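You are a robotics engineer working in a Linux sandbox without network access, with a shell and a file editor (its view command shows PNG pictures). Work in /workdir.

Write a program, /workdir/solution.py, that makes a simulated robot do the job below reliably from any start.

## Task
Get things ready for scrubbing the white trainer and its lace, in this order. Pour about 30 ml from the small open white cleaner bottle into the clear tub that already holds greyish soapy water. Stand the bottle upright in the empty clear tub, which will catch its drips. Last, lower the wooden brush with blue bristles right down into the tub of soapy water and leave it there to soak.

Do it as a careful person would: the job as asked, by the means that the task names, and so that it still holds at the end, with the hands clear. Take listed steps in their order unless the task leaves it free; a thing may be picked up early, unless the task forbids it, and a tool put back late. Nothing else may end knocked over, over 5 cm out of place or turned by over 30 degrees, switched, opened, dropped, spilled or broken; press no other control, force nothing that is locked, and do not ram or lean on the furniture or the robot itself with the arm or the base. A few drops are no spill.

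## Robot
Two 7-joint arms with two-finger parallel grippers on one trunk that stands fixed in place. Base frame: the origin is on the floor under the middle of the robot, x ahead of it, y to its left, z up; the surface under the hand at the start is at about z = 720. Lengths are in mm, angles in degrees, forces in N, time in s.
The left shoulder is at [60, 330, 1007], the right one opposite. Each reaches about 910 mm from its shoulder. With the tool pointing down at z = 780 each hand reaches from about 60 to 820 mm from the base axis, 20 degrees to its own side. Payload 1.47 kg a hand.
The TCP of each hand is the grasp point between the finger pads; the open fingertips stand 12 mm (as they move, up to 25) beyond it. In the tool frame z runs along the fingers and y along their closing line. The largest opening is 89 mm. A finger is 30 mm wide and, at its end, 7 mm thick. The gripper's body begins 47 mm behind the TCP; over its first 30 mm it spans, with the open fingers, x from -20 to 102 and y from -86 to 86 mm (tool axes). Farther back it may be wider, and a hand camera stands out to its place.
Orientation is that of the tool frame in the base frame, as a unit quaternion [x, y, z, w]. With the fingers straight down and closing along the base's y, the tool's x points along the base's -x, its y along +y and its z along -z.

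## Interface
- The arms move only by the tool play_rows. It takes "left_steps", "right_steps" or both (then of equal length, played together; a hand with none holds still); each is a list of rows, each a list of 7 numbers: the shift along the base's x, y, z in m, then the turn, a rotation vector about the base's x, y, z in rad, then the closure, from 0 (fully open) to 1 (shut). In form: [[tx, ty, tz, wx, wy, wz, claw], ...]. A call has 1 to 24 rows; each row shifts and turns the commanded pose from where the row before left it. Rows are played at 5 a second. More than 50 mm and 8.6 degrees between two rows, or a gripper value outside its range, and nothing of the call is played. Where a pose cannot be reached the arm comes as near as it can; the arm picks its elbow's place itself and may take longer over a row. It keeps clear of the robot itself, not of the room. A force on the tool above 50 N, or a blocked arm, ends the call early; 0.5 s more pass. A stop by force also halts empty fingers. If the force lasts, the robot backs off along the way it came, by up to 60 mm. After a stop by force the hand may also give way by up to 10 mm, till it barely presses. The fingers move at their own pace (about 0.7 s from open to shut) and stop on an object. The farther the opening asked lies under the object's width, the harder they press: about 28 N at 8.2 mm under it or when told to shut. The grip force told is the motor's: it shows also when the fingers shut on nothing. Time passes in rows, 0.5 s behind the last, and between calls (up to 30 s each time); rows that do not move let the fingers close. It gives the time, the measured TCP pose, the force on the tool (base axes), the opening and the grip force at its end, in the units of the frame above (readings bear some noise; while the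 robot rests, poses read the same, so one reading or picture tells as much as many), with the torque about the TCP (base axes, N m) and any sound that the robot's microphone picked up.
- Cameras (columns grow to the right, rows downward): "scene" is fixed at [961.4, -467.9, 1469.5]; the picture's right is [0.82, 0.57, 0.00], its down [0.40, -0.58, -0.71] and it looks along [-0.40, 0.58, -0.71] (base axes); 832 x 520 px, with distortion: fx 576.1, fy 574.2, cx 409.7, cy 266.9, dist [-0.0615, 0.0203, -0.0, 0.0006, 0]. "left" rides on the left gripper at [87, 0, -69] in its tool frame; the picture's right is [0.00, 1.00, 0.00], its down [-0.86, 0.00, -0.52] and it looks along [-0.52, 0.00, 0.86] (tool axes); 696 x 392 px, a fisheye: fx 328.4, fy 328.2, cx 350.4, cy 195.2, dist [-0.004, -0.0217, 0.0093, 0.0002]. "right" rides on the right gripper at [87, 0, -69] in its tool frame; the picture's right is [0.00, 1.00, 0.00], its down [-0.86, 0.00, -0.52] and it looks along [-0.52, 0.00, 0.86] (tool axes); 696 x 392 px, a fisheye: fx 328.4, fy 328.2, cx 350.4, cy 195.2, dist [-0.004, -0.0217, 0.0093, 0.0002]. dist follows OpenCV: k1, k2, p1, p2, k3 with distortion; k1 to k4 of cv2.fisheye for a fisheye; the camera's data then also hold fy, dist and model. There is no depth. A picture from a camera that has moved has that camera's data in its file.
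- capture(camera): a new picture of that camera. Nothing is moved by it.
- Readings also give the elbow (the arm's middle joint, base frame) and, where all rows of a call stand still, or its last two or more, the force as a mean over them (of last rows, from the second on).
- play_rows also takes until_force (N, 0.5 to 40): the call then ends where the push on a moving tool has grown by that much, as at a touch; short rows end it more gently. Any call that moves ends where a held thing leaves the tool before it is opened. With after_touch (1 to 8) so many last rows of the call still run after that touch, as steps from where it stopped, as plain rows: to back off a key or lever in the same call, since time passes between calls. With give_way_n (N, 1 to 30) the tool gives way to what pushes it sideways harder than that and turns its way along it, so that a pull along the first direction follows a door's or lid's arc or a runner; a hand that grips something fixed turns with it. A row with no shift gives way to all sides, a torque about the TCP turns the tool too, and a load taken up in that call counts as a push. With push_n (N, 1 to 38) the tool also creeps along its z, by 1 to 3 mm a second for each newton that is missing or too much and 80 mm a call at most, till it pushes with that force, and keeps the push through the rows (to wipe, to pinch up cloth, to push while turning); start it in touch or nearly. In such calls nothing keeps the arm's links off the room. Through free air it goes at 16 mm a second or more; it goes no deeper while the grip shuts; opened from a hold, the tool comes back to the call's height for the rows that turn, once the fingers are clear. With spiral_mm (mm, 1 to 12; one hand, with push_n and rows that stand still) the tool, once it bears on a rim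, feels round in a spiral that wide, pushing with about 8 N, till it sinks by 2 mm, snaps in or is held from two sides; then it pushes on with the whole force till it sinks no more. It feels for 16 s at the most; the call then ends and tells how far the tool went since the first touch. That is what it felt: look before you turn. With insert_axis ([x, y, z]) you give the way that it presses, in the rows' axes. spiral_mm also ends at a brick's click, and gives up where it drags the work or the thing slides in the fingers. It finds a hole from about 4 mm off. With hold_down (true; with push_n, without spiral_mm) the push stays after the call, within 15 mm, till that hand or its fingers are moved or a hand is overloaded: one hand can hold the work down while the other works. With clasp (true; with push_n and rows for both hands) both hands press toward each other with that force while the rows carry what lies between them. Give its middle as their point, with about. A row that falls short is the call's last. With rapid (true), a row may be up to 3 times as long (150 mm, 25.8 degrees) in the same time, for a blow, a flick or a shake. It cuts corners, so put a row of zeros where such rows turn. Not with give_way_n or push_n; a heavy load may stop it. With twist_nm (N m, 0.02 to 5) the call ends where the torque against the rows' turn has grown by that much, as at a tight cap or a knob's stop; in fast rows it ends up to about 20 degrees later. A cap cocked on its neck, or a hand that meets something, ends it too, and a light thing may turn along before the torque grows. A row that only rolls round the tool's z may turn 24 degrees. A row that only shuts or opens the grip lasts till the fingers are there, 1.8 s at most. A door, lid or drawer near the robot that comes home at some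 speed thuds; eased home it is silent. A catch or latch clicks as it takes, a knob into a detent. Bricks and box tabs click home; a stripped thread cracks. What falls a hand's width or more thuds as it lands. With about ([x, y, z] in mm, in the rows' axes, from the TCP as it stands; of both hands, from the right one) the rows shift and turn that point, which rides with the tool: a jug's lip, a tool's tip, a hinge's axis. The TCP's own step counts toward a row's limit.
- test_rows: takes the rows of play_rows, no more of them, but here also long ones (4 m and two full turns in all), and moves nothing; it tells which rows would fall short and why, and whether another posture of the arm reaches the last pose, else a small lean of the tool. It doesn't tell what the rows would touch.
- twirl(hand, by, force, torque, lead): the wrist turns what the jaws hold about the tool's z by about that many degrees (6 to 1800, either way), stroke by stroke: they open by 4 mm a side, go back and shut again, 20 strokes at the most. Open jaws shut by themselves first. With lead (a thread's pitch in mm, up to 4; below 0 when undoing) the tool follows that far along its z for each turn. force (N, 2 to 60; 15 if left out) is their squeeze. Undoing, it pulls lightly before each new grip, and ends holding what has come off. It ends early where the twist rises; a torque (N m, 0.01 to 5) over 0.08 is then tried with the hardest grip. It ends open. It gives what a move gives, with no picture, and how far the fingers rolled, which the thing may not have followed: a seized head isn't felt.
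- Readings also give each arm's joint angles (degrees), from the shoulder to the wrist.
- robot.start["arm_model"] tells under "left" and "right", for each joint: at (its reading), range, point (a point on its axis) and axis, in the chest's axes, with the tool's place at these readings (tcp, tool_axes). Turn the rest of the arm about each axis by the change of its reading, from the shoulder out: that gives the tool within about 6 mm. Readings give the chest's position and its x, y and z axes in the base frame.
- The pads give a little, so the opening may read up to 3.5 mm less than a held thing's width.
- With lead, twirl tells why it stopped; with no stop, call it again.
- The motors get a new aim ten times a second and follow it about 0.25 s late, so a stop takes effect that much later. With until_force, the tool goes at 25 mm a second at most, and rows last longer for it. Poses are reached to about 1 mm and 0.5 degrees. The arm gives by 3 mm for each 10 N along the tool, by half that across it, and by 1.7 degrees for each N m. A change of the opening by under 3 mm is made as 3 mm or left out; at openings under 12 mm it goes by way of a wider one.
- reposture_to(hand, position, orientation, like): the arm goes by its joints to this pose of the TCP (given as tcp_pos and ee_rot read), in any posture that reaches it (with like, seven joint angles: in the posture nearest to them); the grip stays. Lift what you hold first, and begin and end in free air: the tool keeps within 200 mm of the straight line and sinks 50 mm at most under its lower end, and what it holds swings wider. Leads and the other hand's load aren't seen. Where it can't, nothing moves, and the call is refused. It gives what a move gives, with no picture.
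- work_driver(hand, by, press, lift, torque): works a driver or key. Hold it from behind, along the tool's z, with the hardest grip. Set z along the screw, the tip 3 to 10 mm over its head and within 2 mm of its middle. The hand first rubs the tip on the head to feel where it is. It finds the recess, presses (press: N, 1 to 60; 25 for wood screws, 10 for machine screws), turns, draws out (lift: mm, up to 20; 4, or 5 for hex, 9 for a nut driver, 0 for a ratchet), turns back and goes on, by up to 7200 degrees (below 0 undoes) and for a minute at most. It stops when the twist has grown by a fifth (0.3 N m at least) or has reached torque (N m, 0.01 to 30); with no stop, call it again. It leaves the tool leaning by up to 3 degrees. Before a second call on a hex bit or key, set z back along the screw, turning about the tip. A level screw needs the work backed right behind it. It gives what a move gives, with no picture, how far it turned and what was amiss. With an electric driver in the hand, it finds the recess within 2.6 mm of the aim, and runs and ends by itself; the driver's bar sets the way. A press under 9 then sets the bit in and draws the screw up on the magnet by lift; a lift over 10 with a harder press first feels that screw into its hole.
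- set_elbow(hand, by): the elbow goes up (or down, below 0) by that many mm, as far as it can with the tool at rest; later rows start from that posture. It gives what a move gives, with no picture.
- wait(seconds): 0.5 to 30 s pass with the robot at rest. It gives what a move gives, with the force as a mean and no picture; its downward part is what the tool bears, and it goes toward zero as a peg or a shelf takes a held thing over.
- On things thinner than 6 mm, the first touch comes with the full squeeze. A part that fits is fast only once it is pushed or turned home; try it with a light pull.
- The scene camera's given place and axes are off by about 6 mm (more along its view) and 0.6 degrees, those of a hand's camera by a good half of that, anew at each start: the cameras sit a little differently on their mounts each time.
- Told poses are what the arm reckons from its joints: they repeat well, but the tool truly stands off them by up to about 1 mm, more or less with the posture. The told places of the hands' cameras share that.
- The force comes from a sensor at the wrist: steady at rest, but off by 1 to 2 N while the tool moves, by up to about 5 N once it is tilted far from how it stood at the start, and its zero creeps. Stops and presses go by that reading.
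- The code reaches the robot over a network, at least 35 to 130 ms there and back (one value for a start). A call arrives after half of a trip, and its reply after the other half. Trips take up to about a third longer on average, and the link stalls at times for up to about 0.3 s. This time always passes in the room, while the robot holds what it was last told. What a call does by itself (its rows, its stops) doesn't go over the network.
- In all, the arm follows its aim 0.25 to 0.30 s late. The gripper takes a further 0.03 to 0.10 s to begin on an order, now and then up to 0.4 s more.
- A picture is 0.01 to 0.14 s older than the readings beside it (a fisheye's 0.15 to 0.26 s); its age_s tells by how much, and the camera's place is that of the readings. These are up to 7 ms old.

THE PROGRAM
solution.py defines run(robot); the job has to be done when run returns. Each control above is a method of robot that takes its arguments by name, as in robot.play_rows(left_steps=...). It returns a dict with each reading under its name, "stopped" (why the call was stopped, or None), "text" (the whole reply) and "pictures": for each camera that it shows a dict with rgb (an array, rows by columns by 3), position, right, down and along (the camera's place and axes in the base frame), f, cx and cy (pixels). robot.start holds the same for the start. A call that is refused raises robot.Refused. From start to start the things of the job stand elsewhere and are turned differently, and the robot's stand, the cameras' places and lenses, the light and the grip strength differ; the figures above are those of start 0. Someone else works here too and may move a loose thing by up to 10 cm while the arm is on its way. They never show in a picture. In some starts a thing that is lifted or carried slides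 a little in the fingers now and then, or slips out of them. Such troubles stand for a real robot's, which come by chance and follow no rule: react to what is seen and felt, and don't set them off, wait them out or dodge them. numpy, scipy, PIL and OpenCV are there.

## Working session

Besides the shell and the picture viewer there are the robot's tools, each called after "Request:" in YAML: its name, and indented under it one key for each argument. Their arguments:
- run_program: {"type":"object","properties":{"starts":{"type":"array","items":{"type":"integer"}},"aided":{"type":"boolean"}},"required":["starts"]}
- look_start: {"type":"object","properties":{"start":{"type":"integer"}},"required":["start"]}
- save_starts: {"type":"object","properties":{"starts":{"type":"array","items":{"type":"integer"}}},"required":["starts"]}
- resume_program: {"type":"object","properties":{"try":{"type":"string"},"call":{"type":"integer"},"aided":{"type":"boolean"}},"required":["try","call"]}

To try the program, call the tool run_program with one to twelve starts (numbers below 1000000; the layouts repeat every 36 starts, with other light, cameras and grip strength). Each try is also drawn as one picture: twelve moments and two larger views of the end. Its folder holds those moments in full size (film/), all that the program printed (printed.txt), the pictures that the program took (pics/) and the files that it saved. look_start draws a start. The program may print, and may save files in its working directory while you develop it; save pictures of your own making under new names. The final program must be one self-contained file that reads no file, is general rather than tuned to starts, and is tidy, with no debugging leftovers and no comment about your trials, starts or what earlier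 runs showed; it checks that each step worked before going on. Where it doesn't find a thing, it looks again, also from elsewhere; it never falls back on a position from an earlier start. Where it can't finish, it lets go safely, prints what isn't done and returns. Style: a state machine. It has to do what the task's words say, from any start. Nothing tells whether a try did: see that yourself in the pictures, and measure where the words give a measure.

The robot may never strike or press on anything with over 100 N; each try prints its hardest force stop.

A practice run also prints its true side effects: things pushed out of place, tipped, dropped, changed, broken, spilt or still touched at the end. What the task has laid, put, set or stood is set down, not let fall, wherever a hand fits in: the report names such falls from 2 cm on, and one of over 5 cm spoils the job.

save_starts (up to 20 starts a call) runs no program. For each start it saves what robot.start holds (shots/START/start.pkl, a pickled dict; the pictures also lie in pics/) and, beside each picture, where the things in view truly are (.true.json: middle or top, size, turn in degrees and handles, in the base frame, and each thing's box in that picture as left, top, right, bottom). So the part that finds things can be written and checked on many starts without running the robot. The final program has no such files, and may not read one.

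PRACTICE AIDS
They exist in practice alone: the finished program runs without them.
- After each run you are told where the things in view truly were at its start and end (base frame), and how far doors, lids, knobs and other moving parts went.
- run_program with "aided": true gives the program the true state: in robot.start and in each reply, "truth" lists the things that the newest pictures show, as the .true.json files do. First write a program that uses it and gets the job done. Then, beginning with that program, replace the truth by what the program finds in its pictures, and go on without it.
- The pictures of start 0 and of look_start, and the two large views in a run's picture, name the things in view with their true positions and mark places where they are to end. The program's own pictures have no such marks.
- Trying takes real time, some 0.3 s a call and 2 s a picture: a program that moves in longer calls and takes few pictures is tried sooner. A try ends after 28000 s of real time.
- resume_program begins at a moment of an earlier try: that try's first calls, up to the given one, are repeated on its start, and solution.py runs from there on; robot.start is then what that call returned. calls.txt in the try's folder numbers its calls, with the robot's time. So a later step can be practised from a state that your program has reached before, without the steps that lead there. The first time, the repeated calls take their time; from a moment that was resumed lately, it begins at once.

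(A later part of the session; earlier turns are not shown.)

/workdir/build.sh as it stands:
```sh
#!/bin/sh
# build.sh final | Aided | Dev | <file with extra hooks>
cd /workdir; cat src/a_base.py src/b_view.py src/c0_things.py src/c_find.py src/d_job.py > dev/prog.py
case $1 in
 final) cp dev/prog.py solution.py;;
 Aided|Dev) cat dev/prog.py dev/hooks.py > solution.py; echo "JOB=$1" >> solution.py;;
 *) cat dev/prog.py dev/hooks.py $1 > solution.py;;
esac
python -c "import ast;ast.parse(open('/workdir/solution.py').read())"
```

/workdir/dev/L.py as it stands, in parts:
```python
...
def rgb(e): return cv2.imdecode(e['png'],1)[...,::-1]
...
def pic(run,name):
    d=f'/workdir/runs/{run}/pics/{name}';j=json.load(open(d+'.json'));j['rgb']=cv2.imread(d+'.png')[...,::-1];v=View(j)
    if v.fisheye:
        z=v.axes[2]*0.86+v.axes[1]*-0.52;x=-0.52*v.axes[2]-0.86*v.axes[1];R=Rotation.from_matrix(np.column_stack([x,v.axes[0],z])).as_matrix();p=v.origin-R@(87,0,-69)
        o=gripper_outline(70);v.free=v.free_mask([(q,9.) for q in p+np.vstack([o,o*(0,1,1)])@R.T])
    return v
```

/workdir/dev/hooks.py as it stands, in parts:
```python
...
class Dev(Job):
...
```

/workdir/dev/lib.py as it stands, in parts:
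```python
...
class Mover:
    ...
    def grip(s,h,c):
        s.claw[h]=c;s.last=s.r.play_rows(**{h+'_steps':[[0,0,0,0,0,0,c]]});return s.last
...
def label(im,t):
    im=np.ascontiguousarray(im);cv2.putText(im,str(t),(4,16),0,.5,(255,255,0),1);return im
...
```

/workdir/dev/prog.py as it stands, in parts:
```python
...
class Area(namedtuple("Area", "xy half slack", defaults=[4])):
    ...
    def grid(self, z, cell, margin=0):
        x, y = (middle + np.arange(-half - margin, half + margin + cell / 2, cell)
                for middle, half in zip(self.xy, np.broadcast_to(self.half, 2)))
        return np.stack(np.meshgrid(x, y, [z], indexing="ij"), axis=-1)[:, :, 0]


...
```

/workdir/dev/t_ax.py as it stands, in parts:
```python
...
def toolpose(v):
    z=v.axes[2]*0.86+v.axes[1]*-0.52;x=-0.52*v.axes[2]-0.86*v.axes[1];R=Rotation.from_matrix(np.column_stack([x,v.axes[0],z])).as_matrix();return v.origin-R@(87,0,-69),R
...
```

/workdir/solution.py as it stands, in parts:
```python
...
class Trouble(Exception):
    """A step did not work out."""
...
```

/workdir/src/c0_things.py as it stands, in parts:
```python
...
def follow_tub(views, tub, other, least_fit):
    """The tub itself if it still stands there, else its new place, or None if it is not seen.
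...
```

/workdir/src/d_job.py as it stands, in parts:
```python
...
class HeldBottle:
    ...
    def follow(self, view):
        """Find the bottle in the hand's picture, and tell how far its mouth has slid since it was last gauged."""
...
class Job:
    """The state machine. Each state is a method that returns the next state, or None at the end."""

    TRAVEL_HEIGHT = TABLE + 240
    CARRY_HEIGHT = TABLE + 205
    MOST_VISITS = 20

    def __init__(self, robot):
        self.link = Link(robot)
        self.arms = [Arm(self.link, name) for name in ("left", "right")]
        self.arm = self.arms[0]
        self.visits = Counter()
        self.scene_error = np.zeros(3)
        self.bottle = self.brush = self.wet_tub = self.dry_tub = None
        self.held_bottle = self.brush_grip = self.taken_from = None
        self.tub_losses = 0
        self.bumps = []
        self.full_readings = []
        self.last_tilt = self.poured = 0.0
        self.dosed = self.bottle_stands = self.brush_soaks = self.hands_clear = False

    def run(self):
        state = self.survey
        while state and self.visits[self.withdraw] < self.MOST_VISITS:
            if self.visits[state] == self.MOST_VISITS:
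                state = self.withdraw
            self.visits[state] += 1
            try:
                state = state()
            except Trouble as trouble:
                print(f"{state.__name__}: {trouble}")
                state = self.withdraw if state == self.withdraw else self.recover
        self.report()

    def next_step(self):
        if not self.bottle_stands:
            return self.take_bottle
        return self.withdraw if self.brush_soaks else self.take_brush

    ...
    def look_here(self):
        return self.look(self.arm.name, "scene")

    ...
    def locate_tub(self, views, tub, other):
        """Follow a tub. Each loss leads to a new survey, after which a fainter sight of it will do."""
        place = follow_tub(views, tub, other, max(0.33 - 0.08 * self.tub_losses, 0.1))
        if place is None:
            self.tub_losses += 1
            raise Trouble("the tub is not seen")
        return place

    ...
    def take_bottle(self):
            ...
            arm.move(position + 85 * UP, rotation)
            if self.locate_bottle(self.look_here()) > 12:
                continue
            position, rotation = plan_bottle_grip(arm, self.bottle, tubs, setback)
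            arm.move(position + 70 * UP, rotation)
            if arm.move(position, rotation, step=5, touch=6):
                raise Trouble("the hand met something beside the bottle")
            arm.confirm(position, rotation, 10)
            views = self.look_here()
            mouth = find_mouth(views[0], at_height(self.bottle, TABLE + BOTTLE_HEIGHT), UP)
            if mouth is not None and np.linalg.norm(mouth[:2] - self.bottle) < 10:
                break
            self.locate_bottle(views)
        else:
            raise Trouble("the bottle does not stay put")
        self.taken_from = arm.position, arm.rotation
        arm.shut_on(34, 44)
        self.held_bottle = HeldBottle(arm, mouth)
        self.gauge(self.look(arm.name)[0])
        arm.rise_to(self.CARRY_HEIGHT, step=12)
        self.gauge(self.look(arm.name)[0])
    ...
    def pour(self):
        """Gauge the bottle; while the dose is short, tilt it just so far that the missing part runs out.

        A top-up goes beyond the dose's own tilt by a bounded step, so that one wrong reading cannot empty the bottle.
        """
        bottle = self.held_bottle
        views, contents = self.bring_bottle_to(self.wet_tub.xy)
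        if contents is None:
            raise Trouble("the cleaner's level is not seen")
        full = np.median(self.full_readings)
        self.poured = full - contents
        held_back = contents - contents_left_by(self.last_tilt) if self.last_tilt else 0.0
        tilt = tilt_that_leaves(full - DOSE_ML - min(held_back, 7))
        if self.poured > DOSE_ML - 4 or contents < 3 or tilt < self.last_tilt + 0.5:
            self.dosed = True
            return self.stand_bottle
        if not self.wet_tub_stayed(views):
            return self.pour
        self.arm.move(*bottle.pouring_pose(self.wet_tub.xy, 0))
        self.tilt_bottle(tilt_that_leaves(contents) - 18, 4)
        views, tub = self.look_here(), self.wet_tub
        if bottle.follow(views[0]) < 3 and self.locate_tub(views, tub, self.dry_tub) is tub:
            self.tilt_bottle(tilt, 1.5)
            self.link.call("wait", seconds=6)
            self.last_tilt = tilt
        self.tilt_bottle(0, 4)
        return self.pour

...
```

View /workdir/runs/042_start1107/film.png

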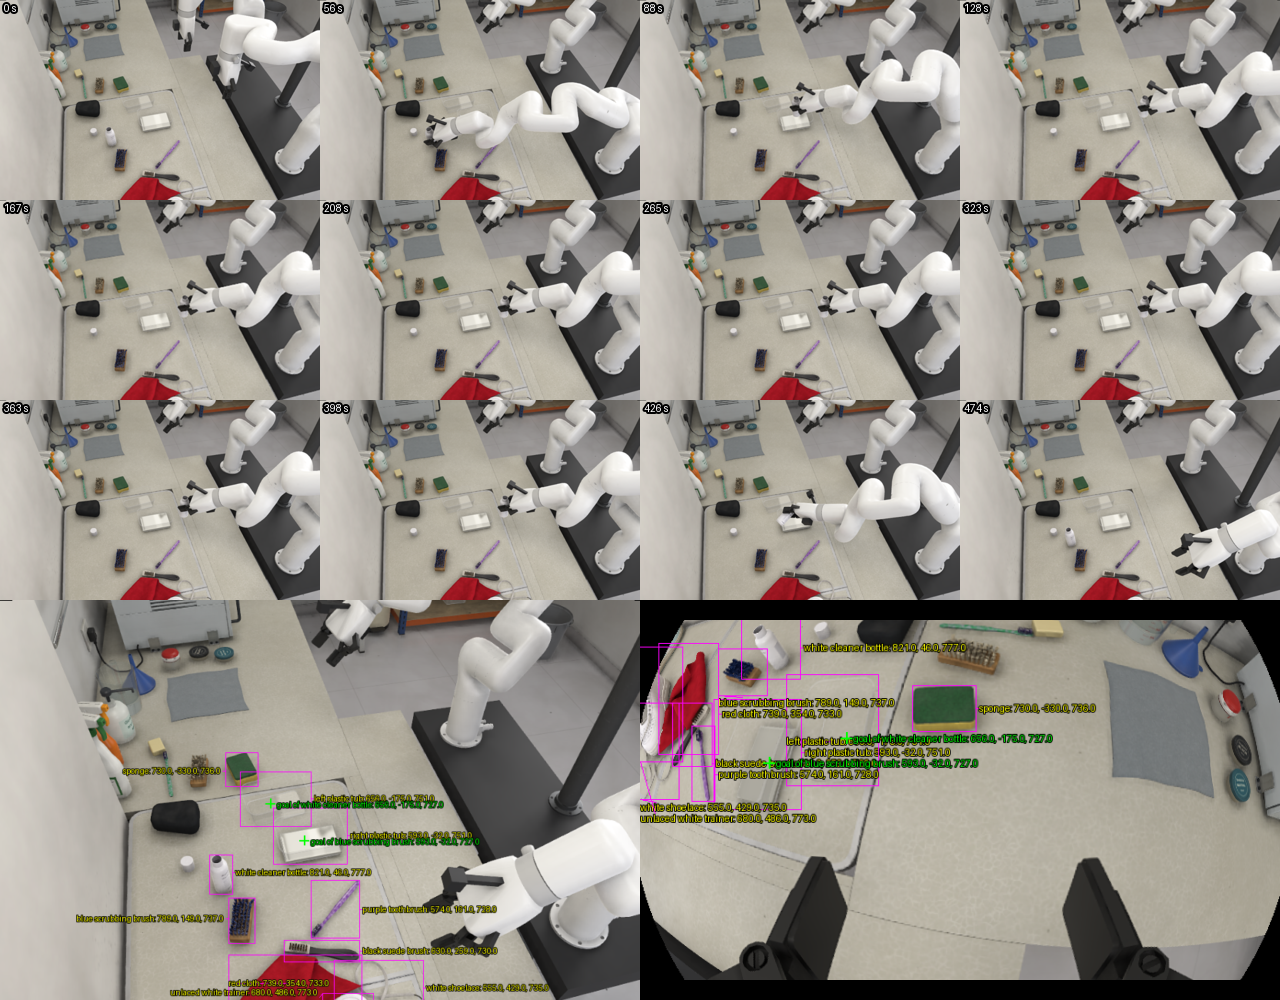

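```bash
cd /workdir/dev && python t_ax.py 042_start1107 034_left 038_left 042_left 046_left 052_left 058_left 064_left 070_left 076_left 082_left 088_left; cat ../src/c0_things.py | sed -n '1,400p' | grep -n "def follow_tub" -A45
```

```text
038_left hand pitch 34.9 believed 35.3 [ 36.8  -2.2 -18. ] 60.451471759263356
042_left hand pitch 34.9 believed 35.3 [ 36.7  -2.2 -17.8] 60.58313957974759
046_left hand pitch 34.9 believed 35.3 [ 36.7  -2.1 -17.8] 59.899989520338345
052_left hand pitch 23.3 believed 35.3 [ 36.7  -2.6 -17.6] ('slide', np.float64(0.5))
058_left hand pitch 35.3 believed 35.3 [ 36.5  -2.2 -17.6] 60.33969424314756
064_left hand pitch 23.3 believed 35.3 [ 36.7  -2.6 -17.6] ('slide', np.float64(0.5))
070_left hand pitch 35.6 believed 35.3 [ 36.7  -2.3 -17.7] 60.292590798478514
076_left hand pitch 23.0 believed 35.3 [ 36.7  -2.7 -17.6] ('slide', np.float64(0.4))
082_left hand pitch 35.4 believed 35.3 [ 36.7  -2.2 -17.7] 60.150292562001404
088_left hand pitch 23.1 believed 35.3 [ 36.6  -2.7 -17.6] ('slide', np.float64(0.5))
189:def follow_tub(views, tub, other, least_fit):
190-    """The tub itself if it still stands there, else its new place, or None if it is not seen.
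191-
192-    A place's fit is its score, counted by how much of a tub would be in sight there.
193-    """
194-    area = Area(tub.xy, SHIFT_RANGE)
195-    within_range = np.linalg.norm(area.grid(0, CELL)[..., :2] - tub.xy, axis=-1) < SHIFT_RANGE
196-    scores = tub_scores(views, area) * apart_from(other, area) * within_range
197-    place, score = highest_peak(scores, area)
198-    old_score = scores[nearest_yaw(tub.yaw), SHIFT_RANGE // CELL, SHIFT_RANGE // CELL]
199-    fit, old_fit = score / (tub_in_sight(views, place) + 0.2), (old_score + 0.1) / (tub_in_sight(views, tub) + 0.2)
200-    if old_score < 0.78 * score and fit > max(0.38, old_fit):
201-        return place
202-    return tub if old_fit > least_fit else None
203-
204-
205-def camera_error(view, tubs):
206-    """How far from their known places a far camera shows the tubs."""
207-    scores = sum(tub_scores([view], Area(tub.xy, 28))[[nearest_yaw(tub.yaw)]] for tub in tubs)
208-    offset, score = highest_peak(scores, Area((0, 0), 28))
209-    return at_height(offset.xy, 0) * (score > 0.4)
```

View /workdir/view/a.png

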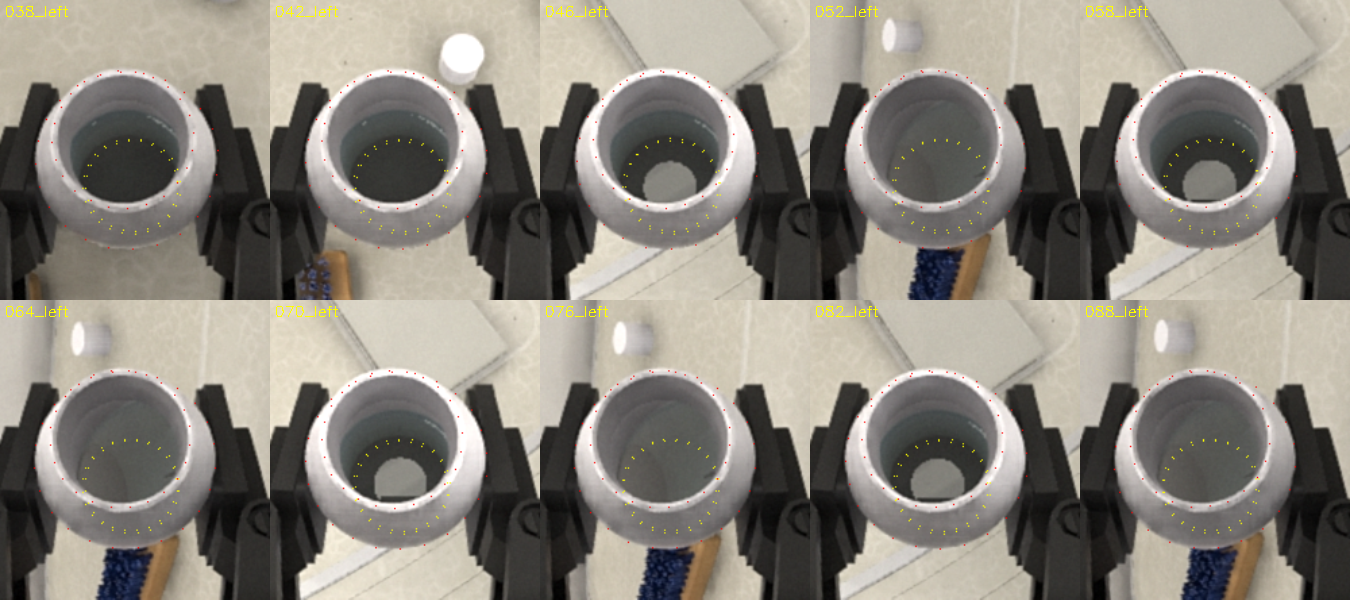

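```bash
cd /workdir && cat > dev/x12.py <<'E'
class D2(Dev):
    def pour(s):
        if s.visits[s.pour]>2: return None
        return Dev.pour(s)
    def locate_tub(s,v,t,o):
        p=Dev.locate_tub(s,v,t,o);print(len(s.link.robot.log),np.round(t.xy),round(t.yaw),'->',np.round(p.xy),round(p.yaw),p is t);return p
JOB=D2
E
./build.sh dev/x12.py; sed -n '1,210p' src/c0_things.py
```

```text
# ---------------------------------------------------------------- things on the bench

CELL = 2
YAWS = np.arange(0, 180, 4)
BENCH = Area((710, -40), (290, 440), slack=10)
SHIFT_RANGE = 112

# A rounded rectangle: its height, half size and corner radius.
Outline = namedtuple("Outline", "z half corner")
TUB_LINES = (Outline(TUB_RIM, (83, 58), 22), Outline(TUB_FLOOR, (68.5, 43.5), 11))
TUB_MARGIN = 100
BRUSH_MARGIN = 64


def template_distances(half, corner, yaw, margin):
    """For the cells of a template, how far they lie outside a turned rounded rectangle."""
    cells = Area((0, 0), margin).grid(0, CELL)
    return outline_distance(Place(np.zeros(2), yaw), np.subtract(half, corner), cells) - corner


def match(field, template):
    """How well a template fits a field, for each yaw and each cell."""
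    return np.array([cv2.matchTemplate(np.float32(field), template(yaw), cv2.TM_CCORR) for yaw in YAWS])


def pooled(area, scores):
    """The sum of several views' scores, each widened by as much as the view may be off."""
    width = 2 * area.slack // CELL + 1
    return sum(0.25 * score + 0.75 * ndimage.maximum_filter(score, (1, width, width)) for score in scores)


def nearest_yaw(yaw):
    return np.abs(fold(YAWS - yaw)).argmin()


def highest_peak(scores, area):
    """The place at the middle of the highest peak of scores by yaw and cell, and its height."""
    cells = area.grid(0, CELL)[..., :2]
    top = scores.max()
    summit = cells[np.unravel_index(scores.argmax(), scores.shape)[1:]]
    near = np.linalg.norm(cells - summit, axis=-1) < 12
    weights = np.maximum(scores[:, near] - top + 0.1 * abs(top) + 1e-6, 1e-12)
    yaw = np.angle(weights.sum(axis=1) @ np.exp(2j * np.radians(YAWS[:len(scores)])), deg=True) / 2
    return Place(np.average(cells[near], axis=0, weights=weights.sum(axis=0)), yaw), top


def against_bench(colour, weight):
    """Log colours less the bench's own."""
    return colour - (np.median(colour[weight > 0], axis=0) if weight.any() else 0)


def line_field(view, area, z):
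    """Thin light lines at a height, as vectors that turn by twice the lines' direction."""
    colour, weight = view.top_view(area, z, 1, TUB_MARGIN)
    light = cv2.GaussianBlur(colour.mean(axis=2), (0, 0), 1.3)
    xx, xy, yy = (cv2.Sobel(light, -1, order, 2 - order) / 4 for order in (0, 1, 2))
    colour = cv2.blur(against_bench(colour, weight), (5, 5))
    plain = cv2.erode(np.uint8((colour.min(axis=2) > -0.5) & (np.ptp(colour, axis=2) < 0.25)), np.ones((9, 9)))
    field = np.dstack([yy - xx, -2 * xy]) * ((xx + yy < 0) * (weight > 0) * plain)[..., None]
    field = cv2.GaussianBlur(field, (0, 0), 2.2)
    return (field * (weight / (np.linalg.norm(field, axis=2) + 0.0006))[..., None])[::CELL, ::CELL]


@functools.cache
def tub_template(yaw):
    layers = []
    for line in TUB_LINES:
        distances = template_distances(line.half, line.corner, yaw, TUB_MARGIN)
        normal = np.arctan2(*np.gradient(distances)[::-1])
        strength = np.exp(-(distances / 1.5) ** 2 / 2)
        layers += [part(2 * normal) * strength / strength.sum() for part in (np.cos, np.sin)]
    return np.float32(np.dstack(layers))


def tub_scores(views, area):
    """A clear tub shows as two light lines, one round its rim and one round its floor."""
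    fields = (np.dstack([line_field(view, area, line.z) for line in TUB_LINES]) for view in views)
    return pooled(area, (match(field, tub_template) for field in fields))


def apart_from(tub, area):
    """The cells of an area where another tub's middle can lie."""
    return outline_distance(tub, TUB_HALF, area.grid(0, CELL)) > TUB_HALF[1] - 12


def wetness(views, tub):
    """Soapy water is greyer than the bench and darkens it round the tub's floor; this tells by how much."""
    area = Area(tub.xy, 110)
    distances = outline_distance(tub, WATER_HALF, area.grid(0, CELL))
    total = count = 0
    for view in views:
        colour, weight = view.top_view(area, WATER_LEVEL, CELL, 0)
        bands = [(weight > 0) & (low < distances) & (distances < high) for low, high in ((-50, -4), (3, 11), (22, 36))]
        if min(band.sum() for band in bands) > 200:
            inside, shade, bench = (np.median(colour[band], axis=0) for band in bands)
            share = weight[bands[0]].sum()
            total += share * (np.mean(bench - shade) + 3 * (inside - bench) @ (-1, 0, 1))
            count += share
    return total / max(count, 1)


def tub_in_sight(views, tub):
    """How much of a tub's lines the views can show, 1 for each line in each clear near view."""
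    area = Area(tub.xy, TUB_MARGIN)
    return sum(np.average(view.top_view(area, line.z, CELL, 0)[1],
                          weights=abs(template_distances(line.half, line.corner, tub.yaw, TUB_MARGIN)) < 2)
               for view in views for line in TUB_LINES)


@functools.cache
def brush_template(yaw):
    inside = 1 / (1 + np.exp(template_distances(BRUSH_HALF, 6, yaw, BRUSH_MARGIN) / 3))
    return np.float32(inside / inside.sum())


def brush_scores(views, area):
    """The brush shows as a dark block with tufts of blue, bordered by wood."""
    field = 0
    for view in views:
        colour, weight = view.top_view(area, TABLE + 26, CELL, BRUSH_MARGIN)
        red, green, blue = np.moveaxis(against_bench(colour, weight), -1, 0)
        tufts = (blue - red > 0.3) & (blue - green > 0.25) & (red < -0.7) & (red < green + 0.2)
        bristles = (cv2.blur(np.float32(tufts), (7, 7)) > 0.06) & (green < -0.6) & (red < green + 0.6)
        colour, _ = view.top_view(area, TABLE + 12, CELL, BRUSH_MARGIN)
        red, green, blue = np.moveaxis(against_bench(colour, weight), -1, 0)
        wood = (green - blue > 0.12) & (red - green > 0.1) & (red - green < 0.6)
        field = field + weight ** 2 * (np.maximum(1.4 * bristles, 0.9 * wood) - 0.4)
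    return match(field, brush_template)


def bottle_scores(views, area):
    """The standing bottle shows as a dark grey disc in a light ring, at the height of its mouth."""
    margin, scores = 16, []
    for view in views:
        colour, weight = view.top_view(area, TABLE + BOTTLE_HEIGHT + 1, 1, margin)
        colour = cv2.GaussianBlur(against_bench(colour, weight), (0, 0), 0.7)
        light, tint = colour.mean(axis=2), np.ptp(colour, axis=2)

        def at(image, radius, angle):
            row, column = np.rint(margin + radius * heading(angle)[:2]).astype(int)
            return image[row:row + len(image) - 2 * margin:CELL, column:column + image.shape[1] - 2 * margin:CELL]

        votes = []
        for angle in range(0, 360, 20):
            inner, outer = at(light, 8.5, angle), np.maximum(at(light, 11.5, angle), at(light, 13, angle))
            vote = np.minimum.reduce([(outer - inner - 0.1) / 0.25, (outer + 0.4) / 0.25,
                                      (0.55 - at(tint, 6, angle)) / 0.1])
            votes.append(np.clip(vote, -1, 1) * (at(weight, 8.5, angle) > 0))
        scores.append(np.maximum(np.mean(votes, axis=0), 0)[None] ** 3 * np.sqrt(at(weight, 0, 0)))
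    return pooled(area, scores)


def find_bottle(views, area):
    place, score = highest_peak(bottle_scores(views, area), area)
    if score < 0.25:
        raise Trouble("the bottle is not seen standing")
    return place.xy


def find_brush(views, area):
    place, score = highest_peak(brush_scores(views, area), area)
    if score < 0.2:
        raise Trouble("the brush is not seen")
    return place


def find_tubs(views):
    scores, tubs = tub_scores(views, BENCH), []
    for _ in range(4):
        tub, score = highest_peak(scores, BENCH)
        if score > max(1.0, 0.36 * tub_in_sight(views, tub)):
            tubs.append(tub)
        if len(tubs) == 2:
            return tubs
        scores = scores * apart_from(tub, BENCH)
    raise Trouble("the two tubs are not both seen")


def wet_then_dry(views, tubs):
    """The two tubs, the one with the soapy water first."""
    first, second = (wetness(views, tub) for tub in tubs)
    if max(first, second) < 0.08 or abs(first - second) < 0.04:
        raise Trouble("the soapy tub is not told from the empty one")
    return tubs if first > second else tubs[::-1]


def follow_tub(views, tub, other, least_fit):
    """The tub itself if it still stands there, else its new place, or None if it is not seen.

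    A place's fit is its score, counted by how much of a tub would be in sight there.
    """
    area = Area(tub.xy, SHIFT_RANGE)
    within_range = np.linalg.norm(area.grid(0, CELL)[..., :2] - tub.xy, axis=-1) < SHIFT_RANGE
    scores = tub_scores(views, area) * apart_from(other, area) * within_range
    place, score = highest_peak(scores, area)
    old_score = scores[nearest_yaw(tub.yaw), SHIFT_RANGE // CELL, SHIFT_RANGE // CELL]
    fit, old_fit = score / (tub_in_sight(views, place) + 0.2), (old_score + 0.1) / (tub_in_sight(views, tub) + 0.2)
    if old_score < 0.78 * score and fit > max(0.38, old_fit):
        return place
    return tub if old_fit > least_fit else None


def camera_error(view, tubs):
    """How far from their known places a far camera shows the tubs."""
    scores = sum(tub_scores([view], Area(tub.xy, 28))[[nearest_yaw(tub.yaw)]] for tub in tubs)
    offset, score = highest_peak(scores, Area((0, 0), 28))
    return at_height(offset.xy, 0) * (score > 0.4)
```

Request:
resume_program:
  try: "042_start1107"
  call: 1

```text
start 1107: the program ran to its end; ended at 106 s after 56 calls; force stops 0; side effects: cleaner bottle is still touched; picture: runs/043_start1107/film.png
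truly, at the start (base frame, mm): white cleaner bottle middle [819.0, 44.0, 777.0], turned -128.0 degrees; right plastic tub middle [593.0, -32.0, 751.0], turned 90.0 degrees; left plastic tub middle [656.0, -175.0, 751.0], turned -83.0 degrees; blue scrubbing brush middle [789.0, 149.0, 737.0], turned 76.0 degrees; purple toothbrush middle [574.0, 161.0, 728.0], turned 40.0 degrees
truly, at the end (base frame, mm): white cleaner bottle middle [588.0, -25.0, 853.0], turned -141.0 degrees; right plastic tub middle [593.0, -32.0, 751.0], turned 90.0 degrees; left plastic tub middle [656.0, -175.0, 751.0], turned -83.0 degrees; blue scrubbing brush middle [789.0, 149.0, 737.0], turned 76.0 degrees; purple toothbrush middle [574.0, 161.0, 728.0], turned 40.0 degrees; black suede brush middle [630.0, 259.0, 730.0], turned -20.0 degrees; white bottle cap middle [900.0, -30.0, 734.0], turned -90.0 degrees; sponge middle [730.0, -330.0, 736.0]; black polishing block middle [923.0, -177.0, 742.0], turned -94.0 degrees; red cloth middle [739.0, 354.0, 733.0], its own corners [[571.0, 359.0, 743.0], [752.0, 344.0, 725.0], [831.0, 437.0, 723.0], [788.0, 363.0, 773.0]], 45% lying open; pale soft brush middle [850.0, -350.0, 737.0], turned -98.0 degrees
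truly, parts that move: spray bottle trigger turns from 0 (shut) to 20 (open) degrees: -0 at the start, -0 to -0 on the way, -0 at the end
17 [591. -25.] 0 -> [591. -25.] 0 True
19 [591. -25.] 0 -> [602. -32.] 0 False
21 [591. -25.] 0 -> [591. -25.] 0 True
23 [591. -25.] 0 -> [600. -32.] 0 False
Not done: pouring the cleaner; standing the bottle in the empty tub; putting the brush in the soapy water; moving the hands clear
[60.7, 60.2, 60.1, 60.2] [(0.0, 60.2), (0.0, 60.2)]
```

```bash
cd /workdir; sed -n '25,200p' runs/042_start1108/calls.txt | grep -v " capture" | awk '{printf "%s:%s:%s ", $1,$2,substr($4,1,2)}'; echo; cd dev; python - <<'E'
from t_ax import *
run='042_start1108';ims=[]
for f in sorted(glob.glob(f'/workdir/runs/{run}/pics/*.png')):
    n=os.path.basename(f)[:-4]
    if 'scene' in n or int(n[:3])>245: continue
    v=pic(run,n);p,R=toolpose(v)
    if np.linalg.norm(p[:2]-(723,16))<45 and (p[2]<830 or 915<p[2]<935):
        ims.append(label(cv2.resize(np.clip(v.rgb[120:392,230:470]*1.1,0,255).astype(np.uint8),None,fx=.9,fy=.9),n[:5]+' z%d'%p[2]));print(n,np.round(p),end='; ')
grid(ims,6,'a')
E
```

```text
27:54.8:pl 28:58.3:pl 29:59.4:wa 32:62.7:pl 33:63.9:wa 35:67.9:pl 36:69.0:wa 38:73.7:wa 39:79.1:pl 40:81.0:pl 41:83.1:pl 42:85.5:pl 43:87.0:pl 44:89.3:re 45:90.5:wa 49:93.7:re 50:95.4:re 51:96.5:wa 54:99.4:re 55:100.9:re 56:102.1:wa 59:127.0:re 60:129.1:pl 61:130.4:re 62:131.5:wa 65:133.7:pl 66:134.8:wa 69:136.4:pl 70:140.1:pl 71:141.2:wa 74:144.4:pl 75:145.6:wa 77:148.7:pl 78:150.3:wa 79:152.2:pl 80:153.7:pl 81:156.2:pl 82:157.2:pl 83:159.6:re 84:160.7:wa 88:164.7:re 89:166.5:re 90:167.7:wa 93:170.6:re 94:172.7:re 95:173.8:wa 98:201.3:re 99:203.4:pl 100:205.1:re 101:206.2:wa 104:208.3:pl 105:209.4:wa 108:210.8:pl 109:214.5:pl 110:215.6:wa 113:218.8:pl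 114:220.0:wa 116:224.1:pl 117:225.3:wa 119:229.4:wa 120:234.9:pl 121:236.8:pl 122:238.9:pl 123:241.0:pl 124:242.3:pl 125:245.4:re 126:246.6:wa 130:249.6:re 131:251.9:re 132:253.1:wa 135:255.1:re 136:256.7:re 137:257.9:wa 140:281.0:re 141:283.9:pl 142:285.9:re 143:287.1:wa 146:289.9:pl 147:291.0:wa 150:292.7:pl 151:296.4:pl 152:297.5:wa 155:300.9:pl 156:302.0:wa 158:306.5:pl 159:308.1:wa 160:310.0:pl 161:311.4:pl 162:313.7:pl 163:314.8:pl 164:317.3:re 165:318.4:wa 169:321.6:re 170:323.1:re 171:324.2:wa 174:327.0:re 175:329.4:re 176:330.5:wa 179:357.1:re 180:359.1:pl 181:360.5:re 182:361.6:wa 185:363.5:pl 186:364.7:wa 189:366.2:pl 190:369.9:pl 191:371.0:wa 194:374.4:pl 195:375.5:wa 197:379.5:pl 198:380.7:wa 200:384.8:pl 
036_right [723.  16. 792.]; 040_right [723.  16. 792.]; 044_right [722.  16. 924.]; 086_right [717.  13. 791.]; 090_right [717.  13. 791.]; 129_right [729.  21. 791.]; 133_right [729.  20. 791.]; 136_right [729.  20. 924.]; 174_right [728.  21. 791.]; 178_right [728.  21. 791.]; 215_right [739.  20. 790.]; 219_right [739.  21. 790.]; 222_right [739.  20. 924.]; 
```

View /workdir/view/a.png

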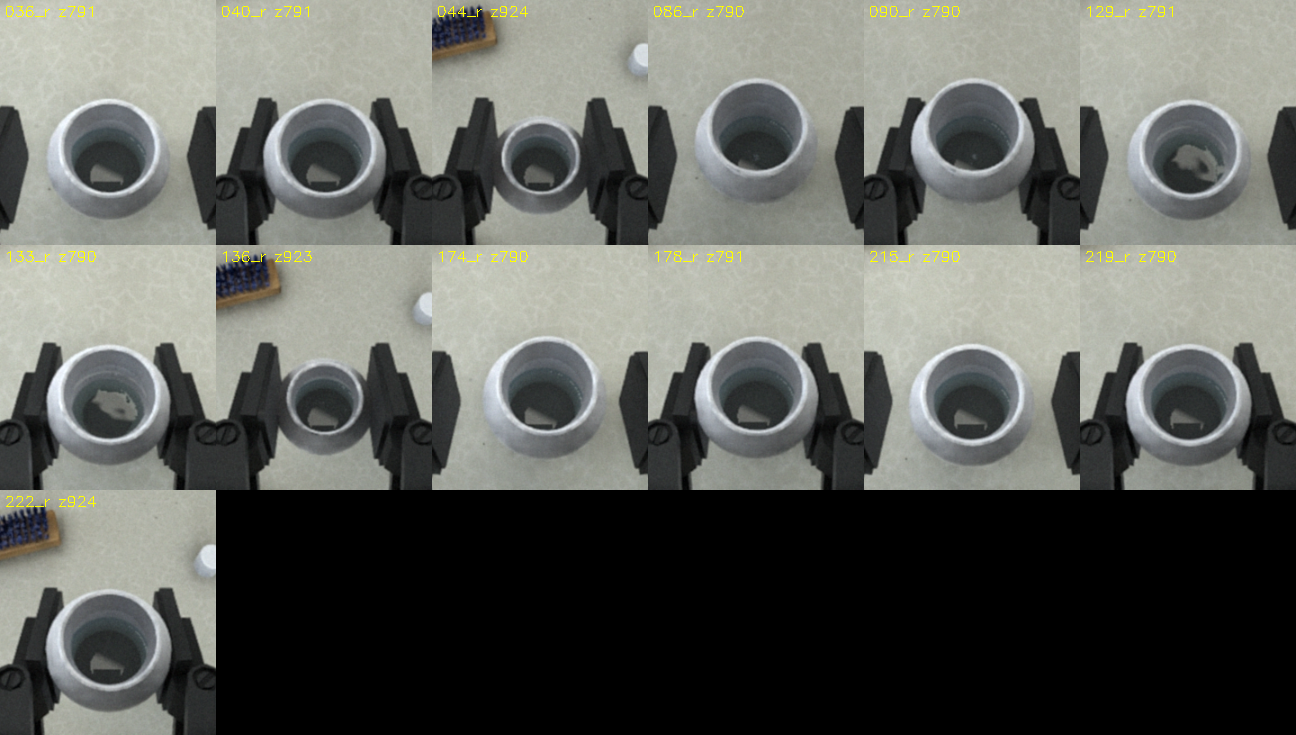

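```bash
cd /workdir && python - <<'E'
def sub(p,old,new):
    s=open(p).read();assert s.count(old)==1,(old,s.count(old));open(p,'w').write(s.replace(old,new))
p='src/c0_things.py'
sub(p,'def follow_tub(views, tub, other, least_fit):','def follow_tub(views, tub, other, doubts):')
sub(p,'''    A place's fit is its score, counted by how much of a tub would be in sight there.
''','''    A place's fit is its score, counted by how much of a tub would be in sight there. The more often views have
    cast doubt on a tub's place, the more it takes to leave the known one, so that two views cannot disagree forever.
''')
sub(p,'if old_score < 0.78 * score and','if old_score < (0.78 - 0.1 * doubts) * score and')
sub(p,'return tub if old_fit > least_fit else None','return tub if old_fit > max(0.33 - 0.08 * doubts, 0.1) else None')
p='src/d_job.py'
sub(p,'''        """Follow a tub. Each loss leads to a new survey, after which a fainter sight of it will do."""
        place = follow_tub(views, tub, other, max(0.33 - 0.08 * self.tub_losses, 0.1))
        if place is None:
            self.tub_losses += 1
''','''        place = follow_tub(views, tub, other, self.tub_doubts)
        self.tub_doubts += place is not tub
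        if place is None:
''')
sub(p,'self.tub_losses = 0','self.tub_doubts = 0')
sub(p,'''        views, tub = self.look_here(), self.wet_tub
        if bottle.follow(views[0]) < 3 and self.locate_tub(views, tub, self.dry_tub) is tub:
''','''        views = self.look_here()
        slide = bottle.follow(views[0])
        off_middle = np.linalg.norm(self.locate_tub(views, self.wet_tub, self.dry_tub).xy - self.wet_tub.xy)
        if slide < 3 and off_middle < 18:
''')
sub(p,'''            if self.visits[state] == self.MOST_VISITS:
''','''            if self.visits[state] == self.MOST_VISITS:
                print(f"{state.__name__}: tried too often")
''')
E
./build.sh final; awk 'length>120' solution.py; grep -n "tub_losses\|least_fit" solution.py dev/hooks.py; grep -n "def pour(self)" -A32 solution.py
```

```text
1125:    def pour(self):
1126-        """Gauge the bottle; while the dose is short, tilt it just so far that the missing part runs out.
1127-
1128-        A top-up goes beyond the dose's own tilt by a bounded step, so that one wrong reading cannot empty the bottle.
1129-        """
1130-        bottle = self.held_bottle
1131-        views, contents = self.bring_bottle_to(self.wet_tub.xy)
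1132-        if contents is None:
1133-            raise Trouble("the cleaner's level is not seen")
1134-        full = np.median(self.full_readings)
1135-        self.poured = full - contents
1136-        held_back = contents - contents_left_by(self.last_tilt) if self.last_tilt else 0.0
1137-        tilt = tilt_that_leaves(full - DOSE_ML - min(held_back, 7))
1138-        if self.poured > DOSE_ML - 4 or contents < 3 or tilt < self.last_tilt + 0.5:
1139-            self.dosed = True
1140-            return self.stand_bottle
1141-        if not self.wet_tub_stayed(views):
1142-            return self.pour
1143-        self.arm.move(*bottle.pouring_pose(self.wet_tub.xy, 0))
1144-        self.tilt_bottle(tilt_that_leaves(contents) - 18, 4)
1145-        views = self.look_here()
1146-        slide = bottle.follow(views[0])
1147-        off_middle = np.linalg.norm(self.locate_tub(views, self.wet_tub, self.dry_tub).xy - self.wet_tub.xy)
1148-        if slide < 3 and off_middle < 18:
1149-            self.tilt_bottle(tilt, 1.5)
1150-            self.link.call("wait", seconds=6)
1151-            self.last_tilt = tilt
1152-        self.tilt_bottle(0, 4)
1153-        return self.pour
1154-
1155-    def stand_bottle(self):
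1156-        """Set the bottle down in the middle of the empty tub and let go."""
1157-        arm, bottle = self.arm, self.held_bottle
```

```bash
cd /workdir && python - <<'E'
def sub(p,old,new):
    s=open(p).read();assert s.count(old)==1,(old,s.count(old));open(p,'w').write(s.replace(old,new))
p='src/d_job.py'
sub(p,'''            self.visits[state] += 1
            try:
                state = state()
''','''            try:
                state = self.visit(state)
''')
sub(p,'''    def next_step(self):
''','''    def visit(self, state):
        """Run a state. One that keeps coming back to itself counts as a trouble, which leads to a fresh grip."""
        self.visits[state] += 1
        following = state()
        if following == state and self.visits[state] % self.MOST_REPEATS == 0:
            raise Trouble("no headway is made")
        return following

    def next_step(self):
''')
sub(p,'''    MOST_VISITS = 20
''','''    MOST_VISITS = 20
    MOST_REPEATS = 6
''')
E
./build.sh final; awk 'length>120' solution.py; sed -n '/^class Job/,/def report/p' solution.py; cp solution.py dev/solution_v8.py
```

```text
class Job:
    """The state machine. Each state is a method that returns the next state, or None at the end."""

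    TRAVEL_HEIGHT = TABLE + 240
    CARRY_HEIGHT = TABLE + 205
    MOST_VISITS = 20
    MOST_REPEATS = 6

    def __init__(self, robot):
        self.link = Link(robot)
        self.arms = [Arm(self.link, name) for name in ("left", "right")]
        self.visits = Counter()
        self.scene_error = np.zeros(3)
        self.bottle = self.brush = self.wet_tub = self.dry_tub = None
        self.held_bottle = self.brush_grip = self.taken_from = None
        self.tub_doubts = 0
        self.bumps = []
        self.full_readings = []
        self.last_tilt = self.poured = 0.0
        self.dosed = self.bottle_stands = self.brush_soaks = self.hands_clear = False

    def run(self):
        state = self.survey
        while state and self.visits[self.withdraw] < self.MOST_VISITS:
            if self.visits[state] == self.MOST_VISITS:
                print(f"{state.__name__}: tried too often")
                state = self.withdraw
            try:
                state = self.visit(state)
            except Trouble as trouble:
                print(f"{state.__name__}: {trouble}")
                state = self.withdraw if state == self.withdraw else self.recover
        self.report()

    def visit(self, state):
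        """Run a state. One that keeps coming back to itself counts as a trouble, which leads to a fresh grip."""
        self.visits[state] += 1
        following = state()
        if following == state and self.visits[state] % self.MOST_REPEATS == 0:
            raise Trouble("no headway is made")
        return following

    def next_step(self):
        if not self.bottle_stands:
            return self.take_bottle
        return self.withdraw if self.brush_soaks else self.take_brush

    def report(self):
```

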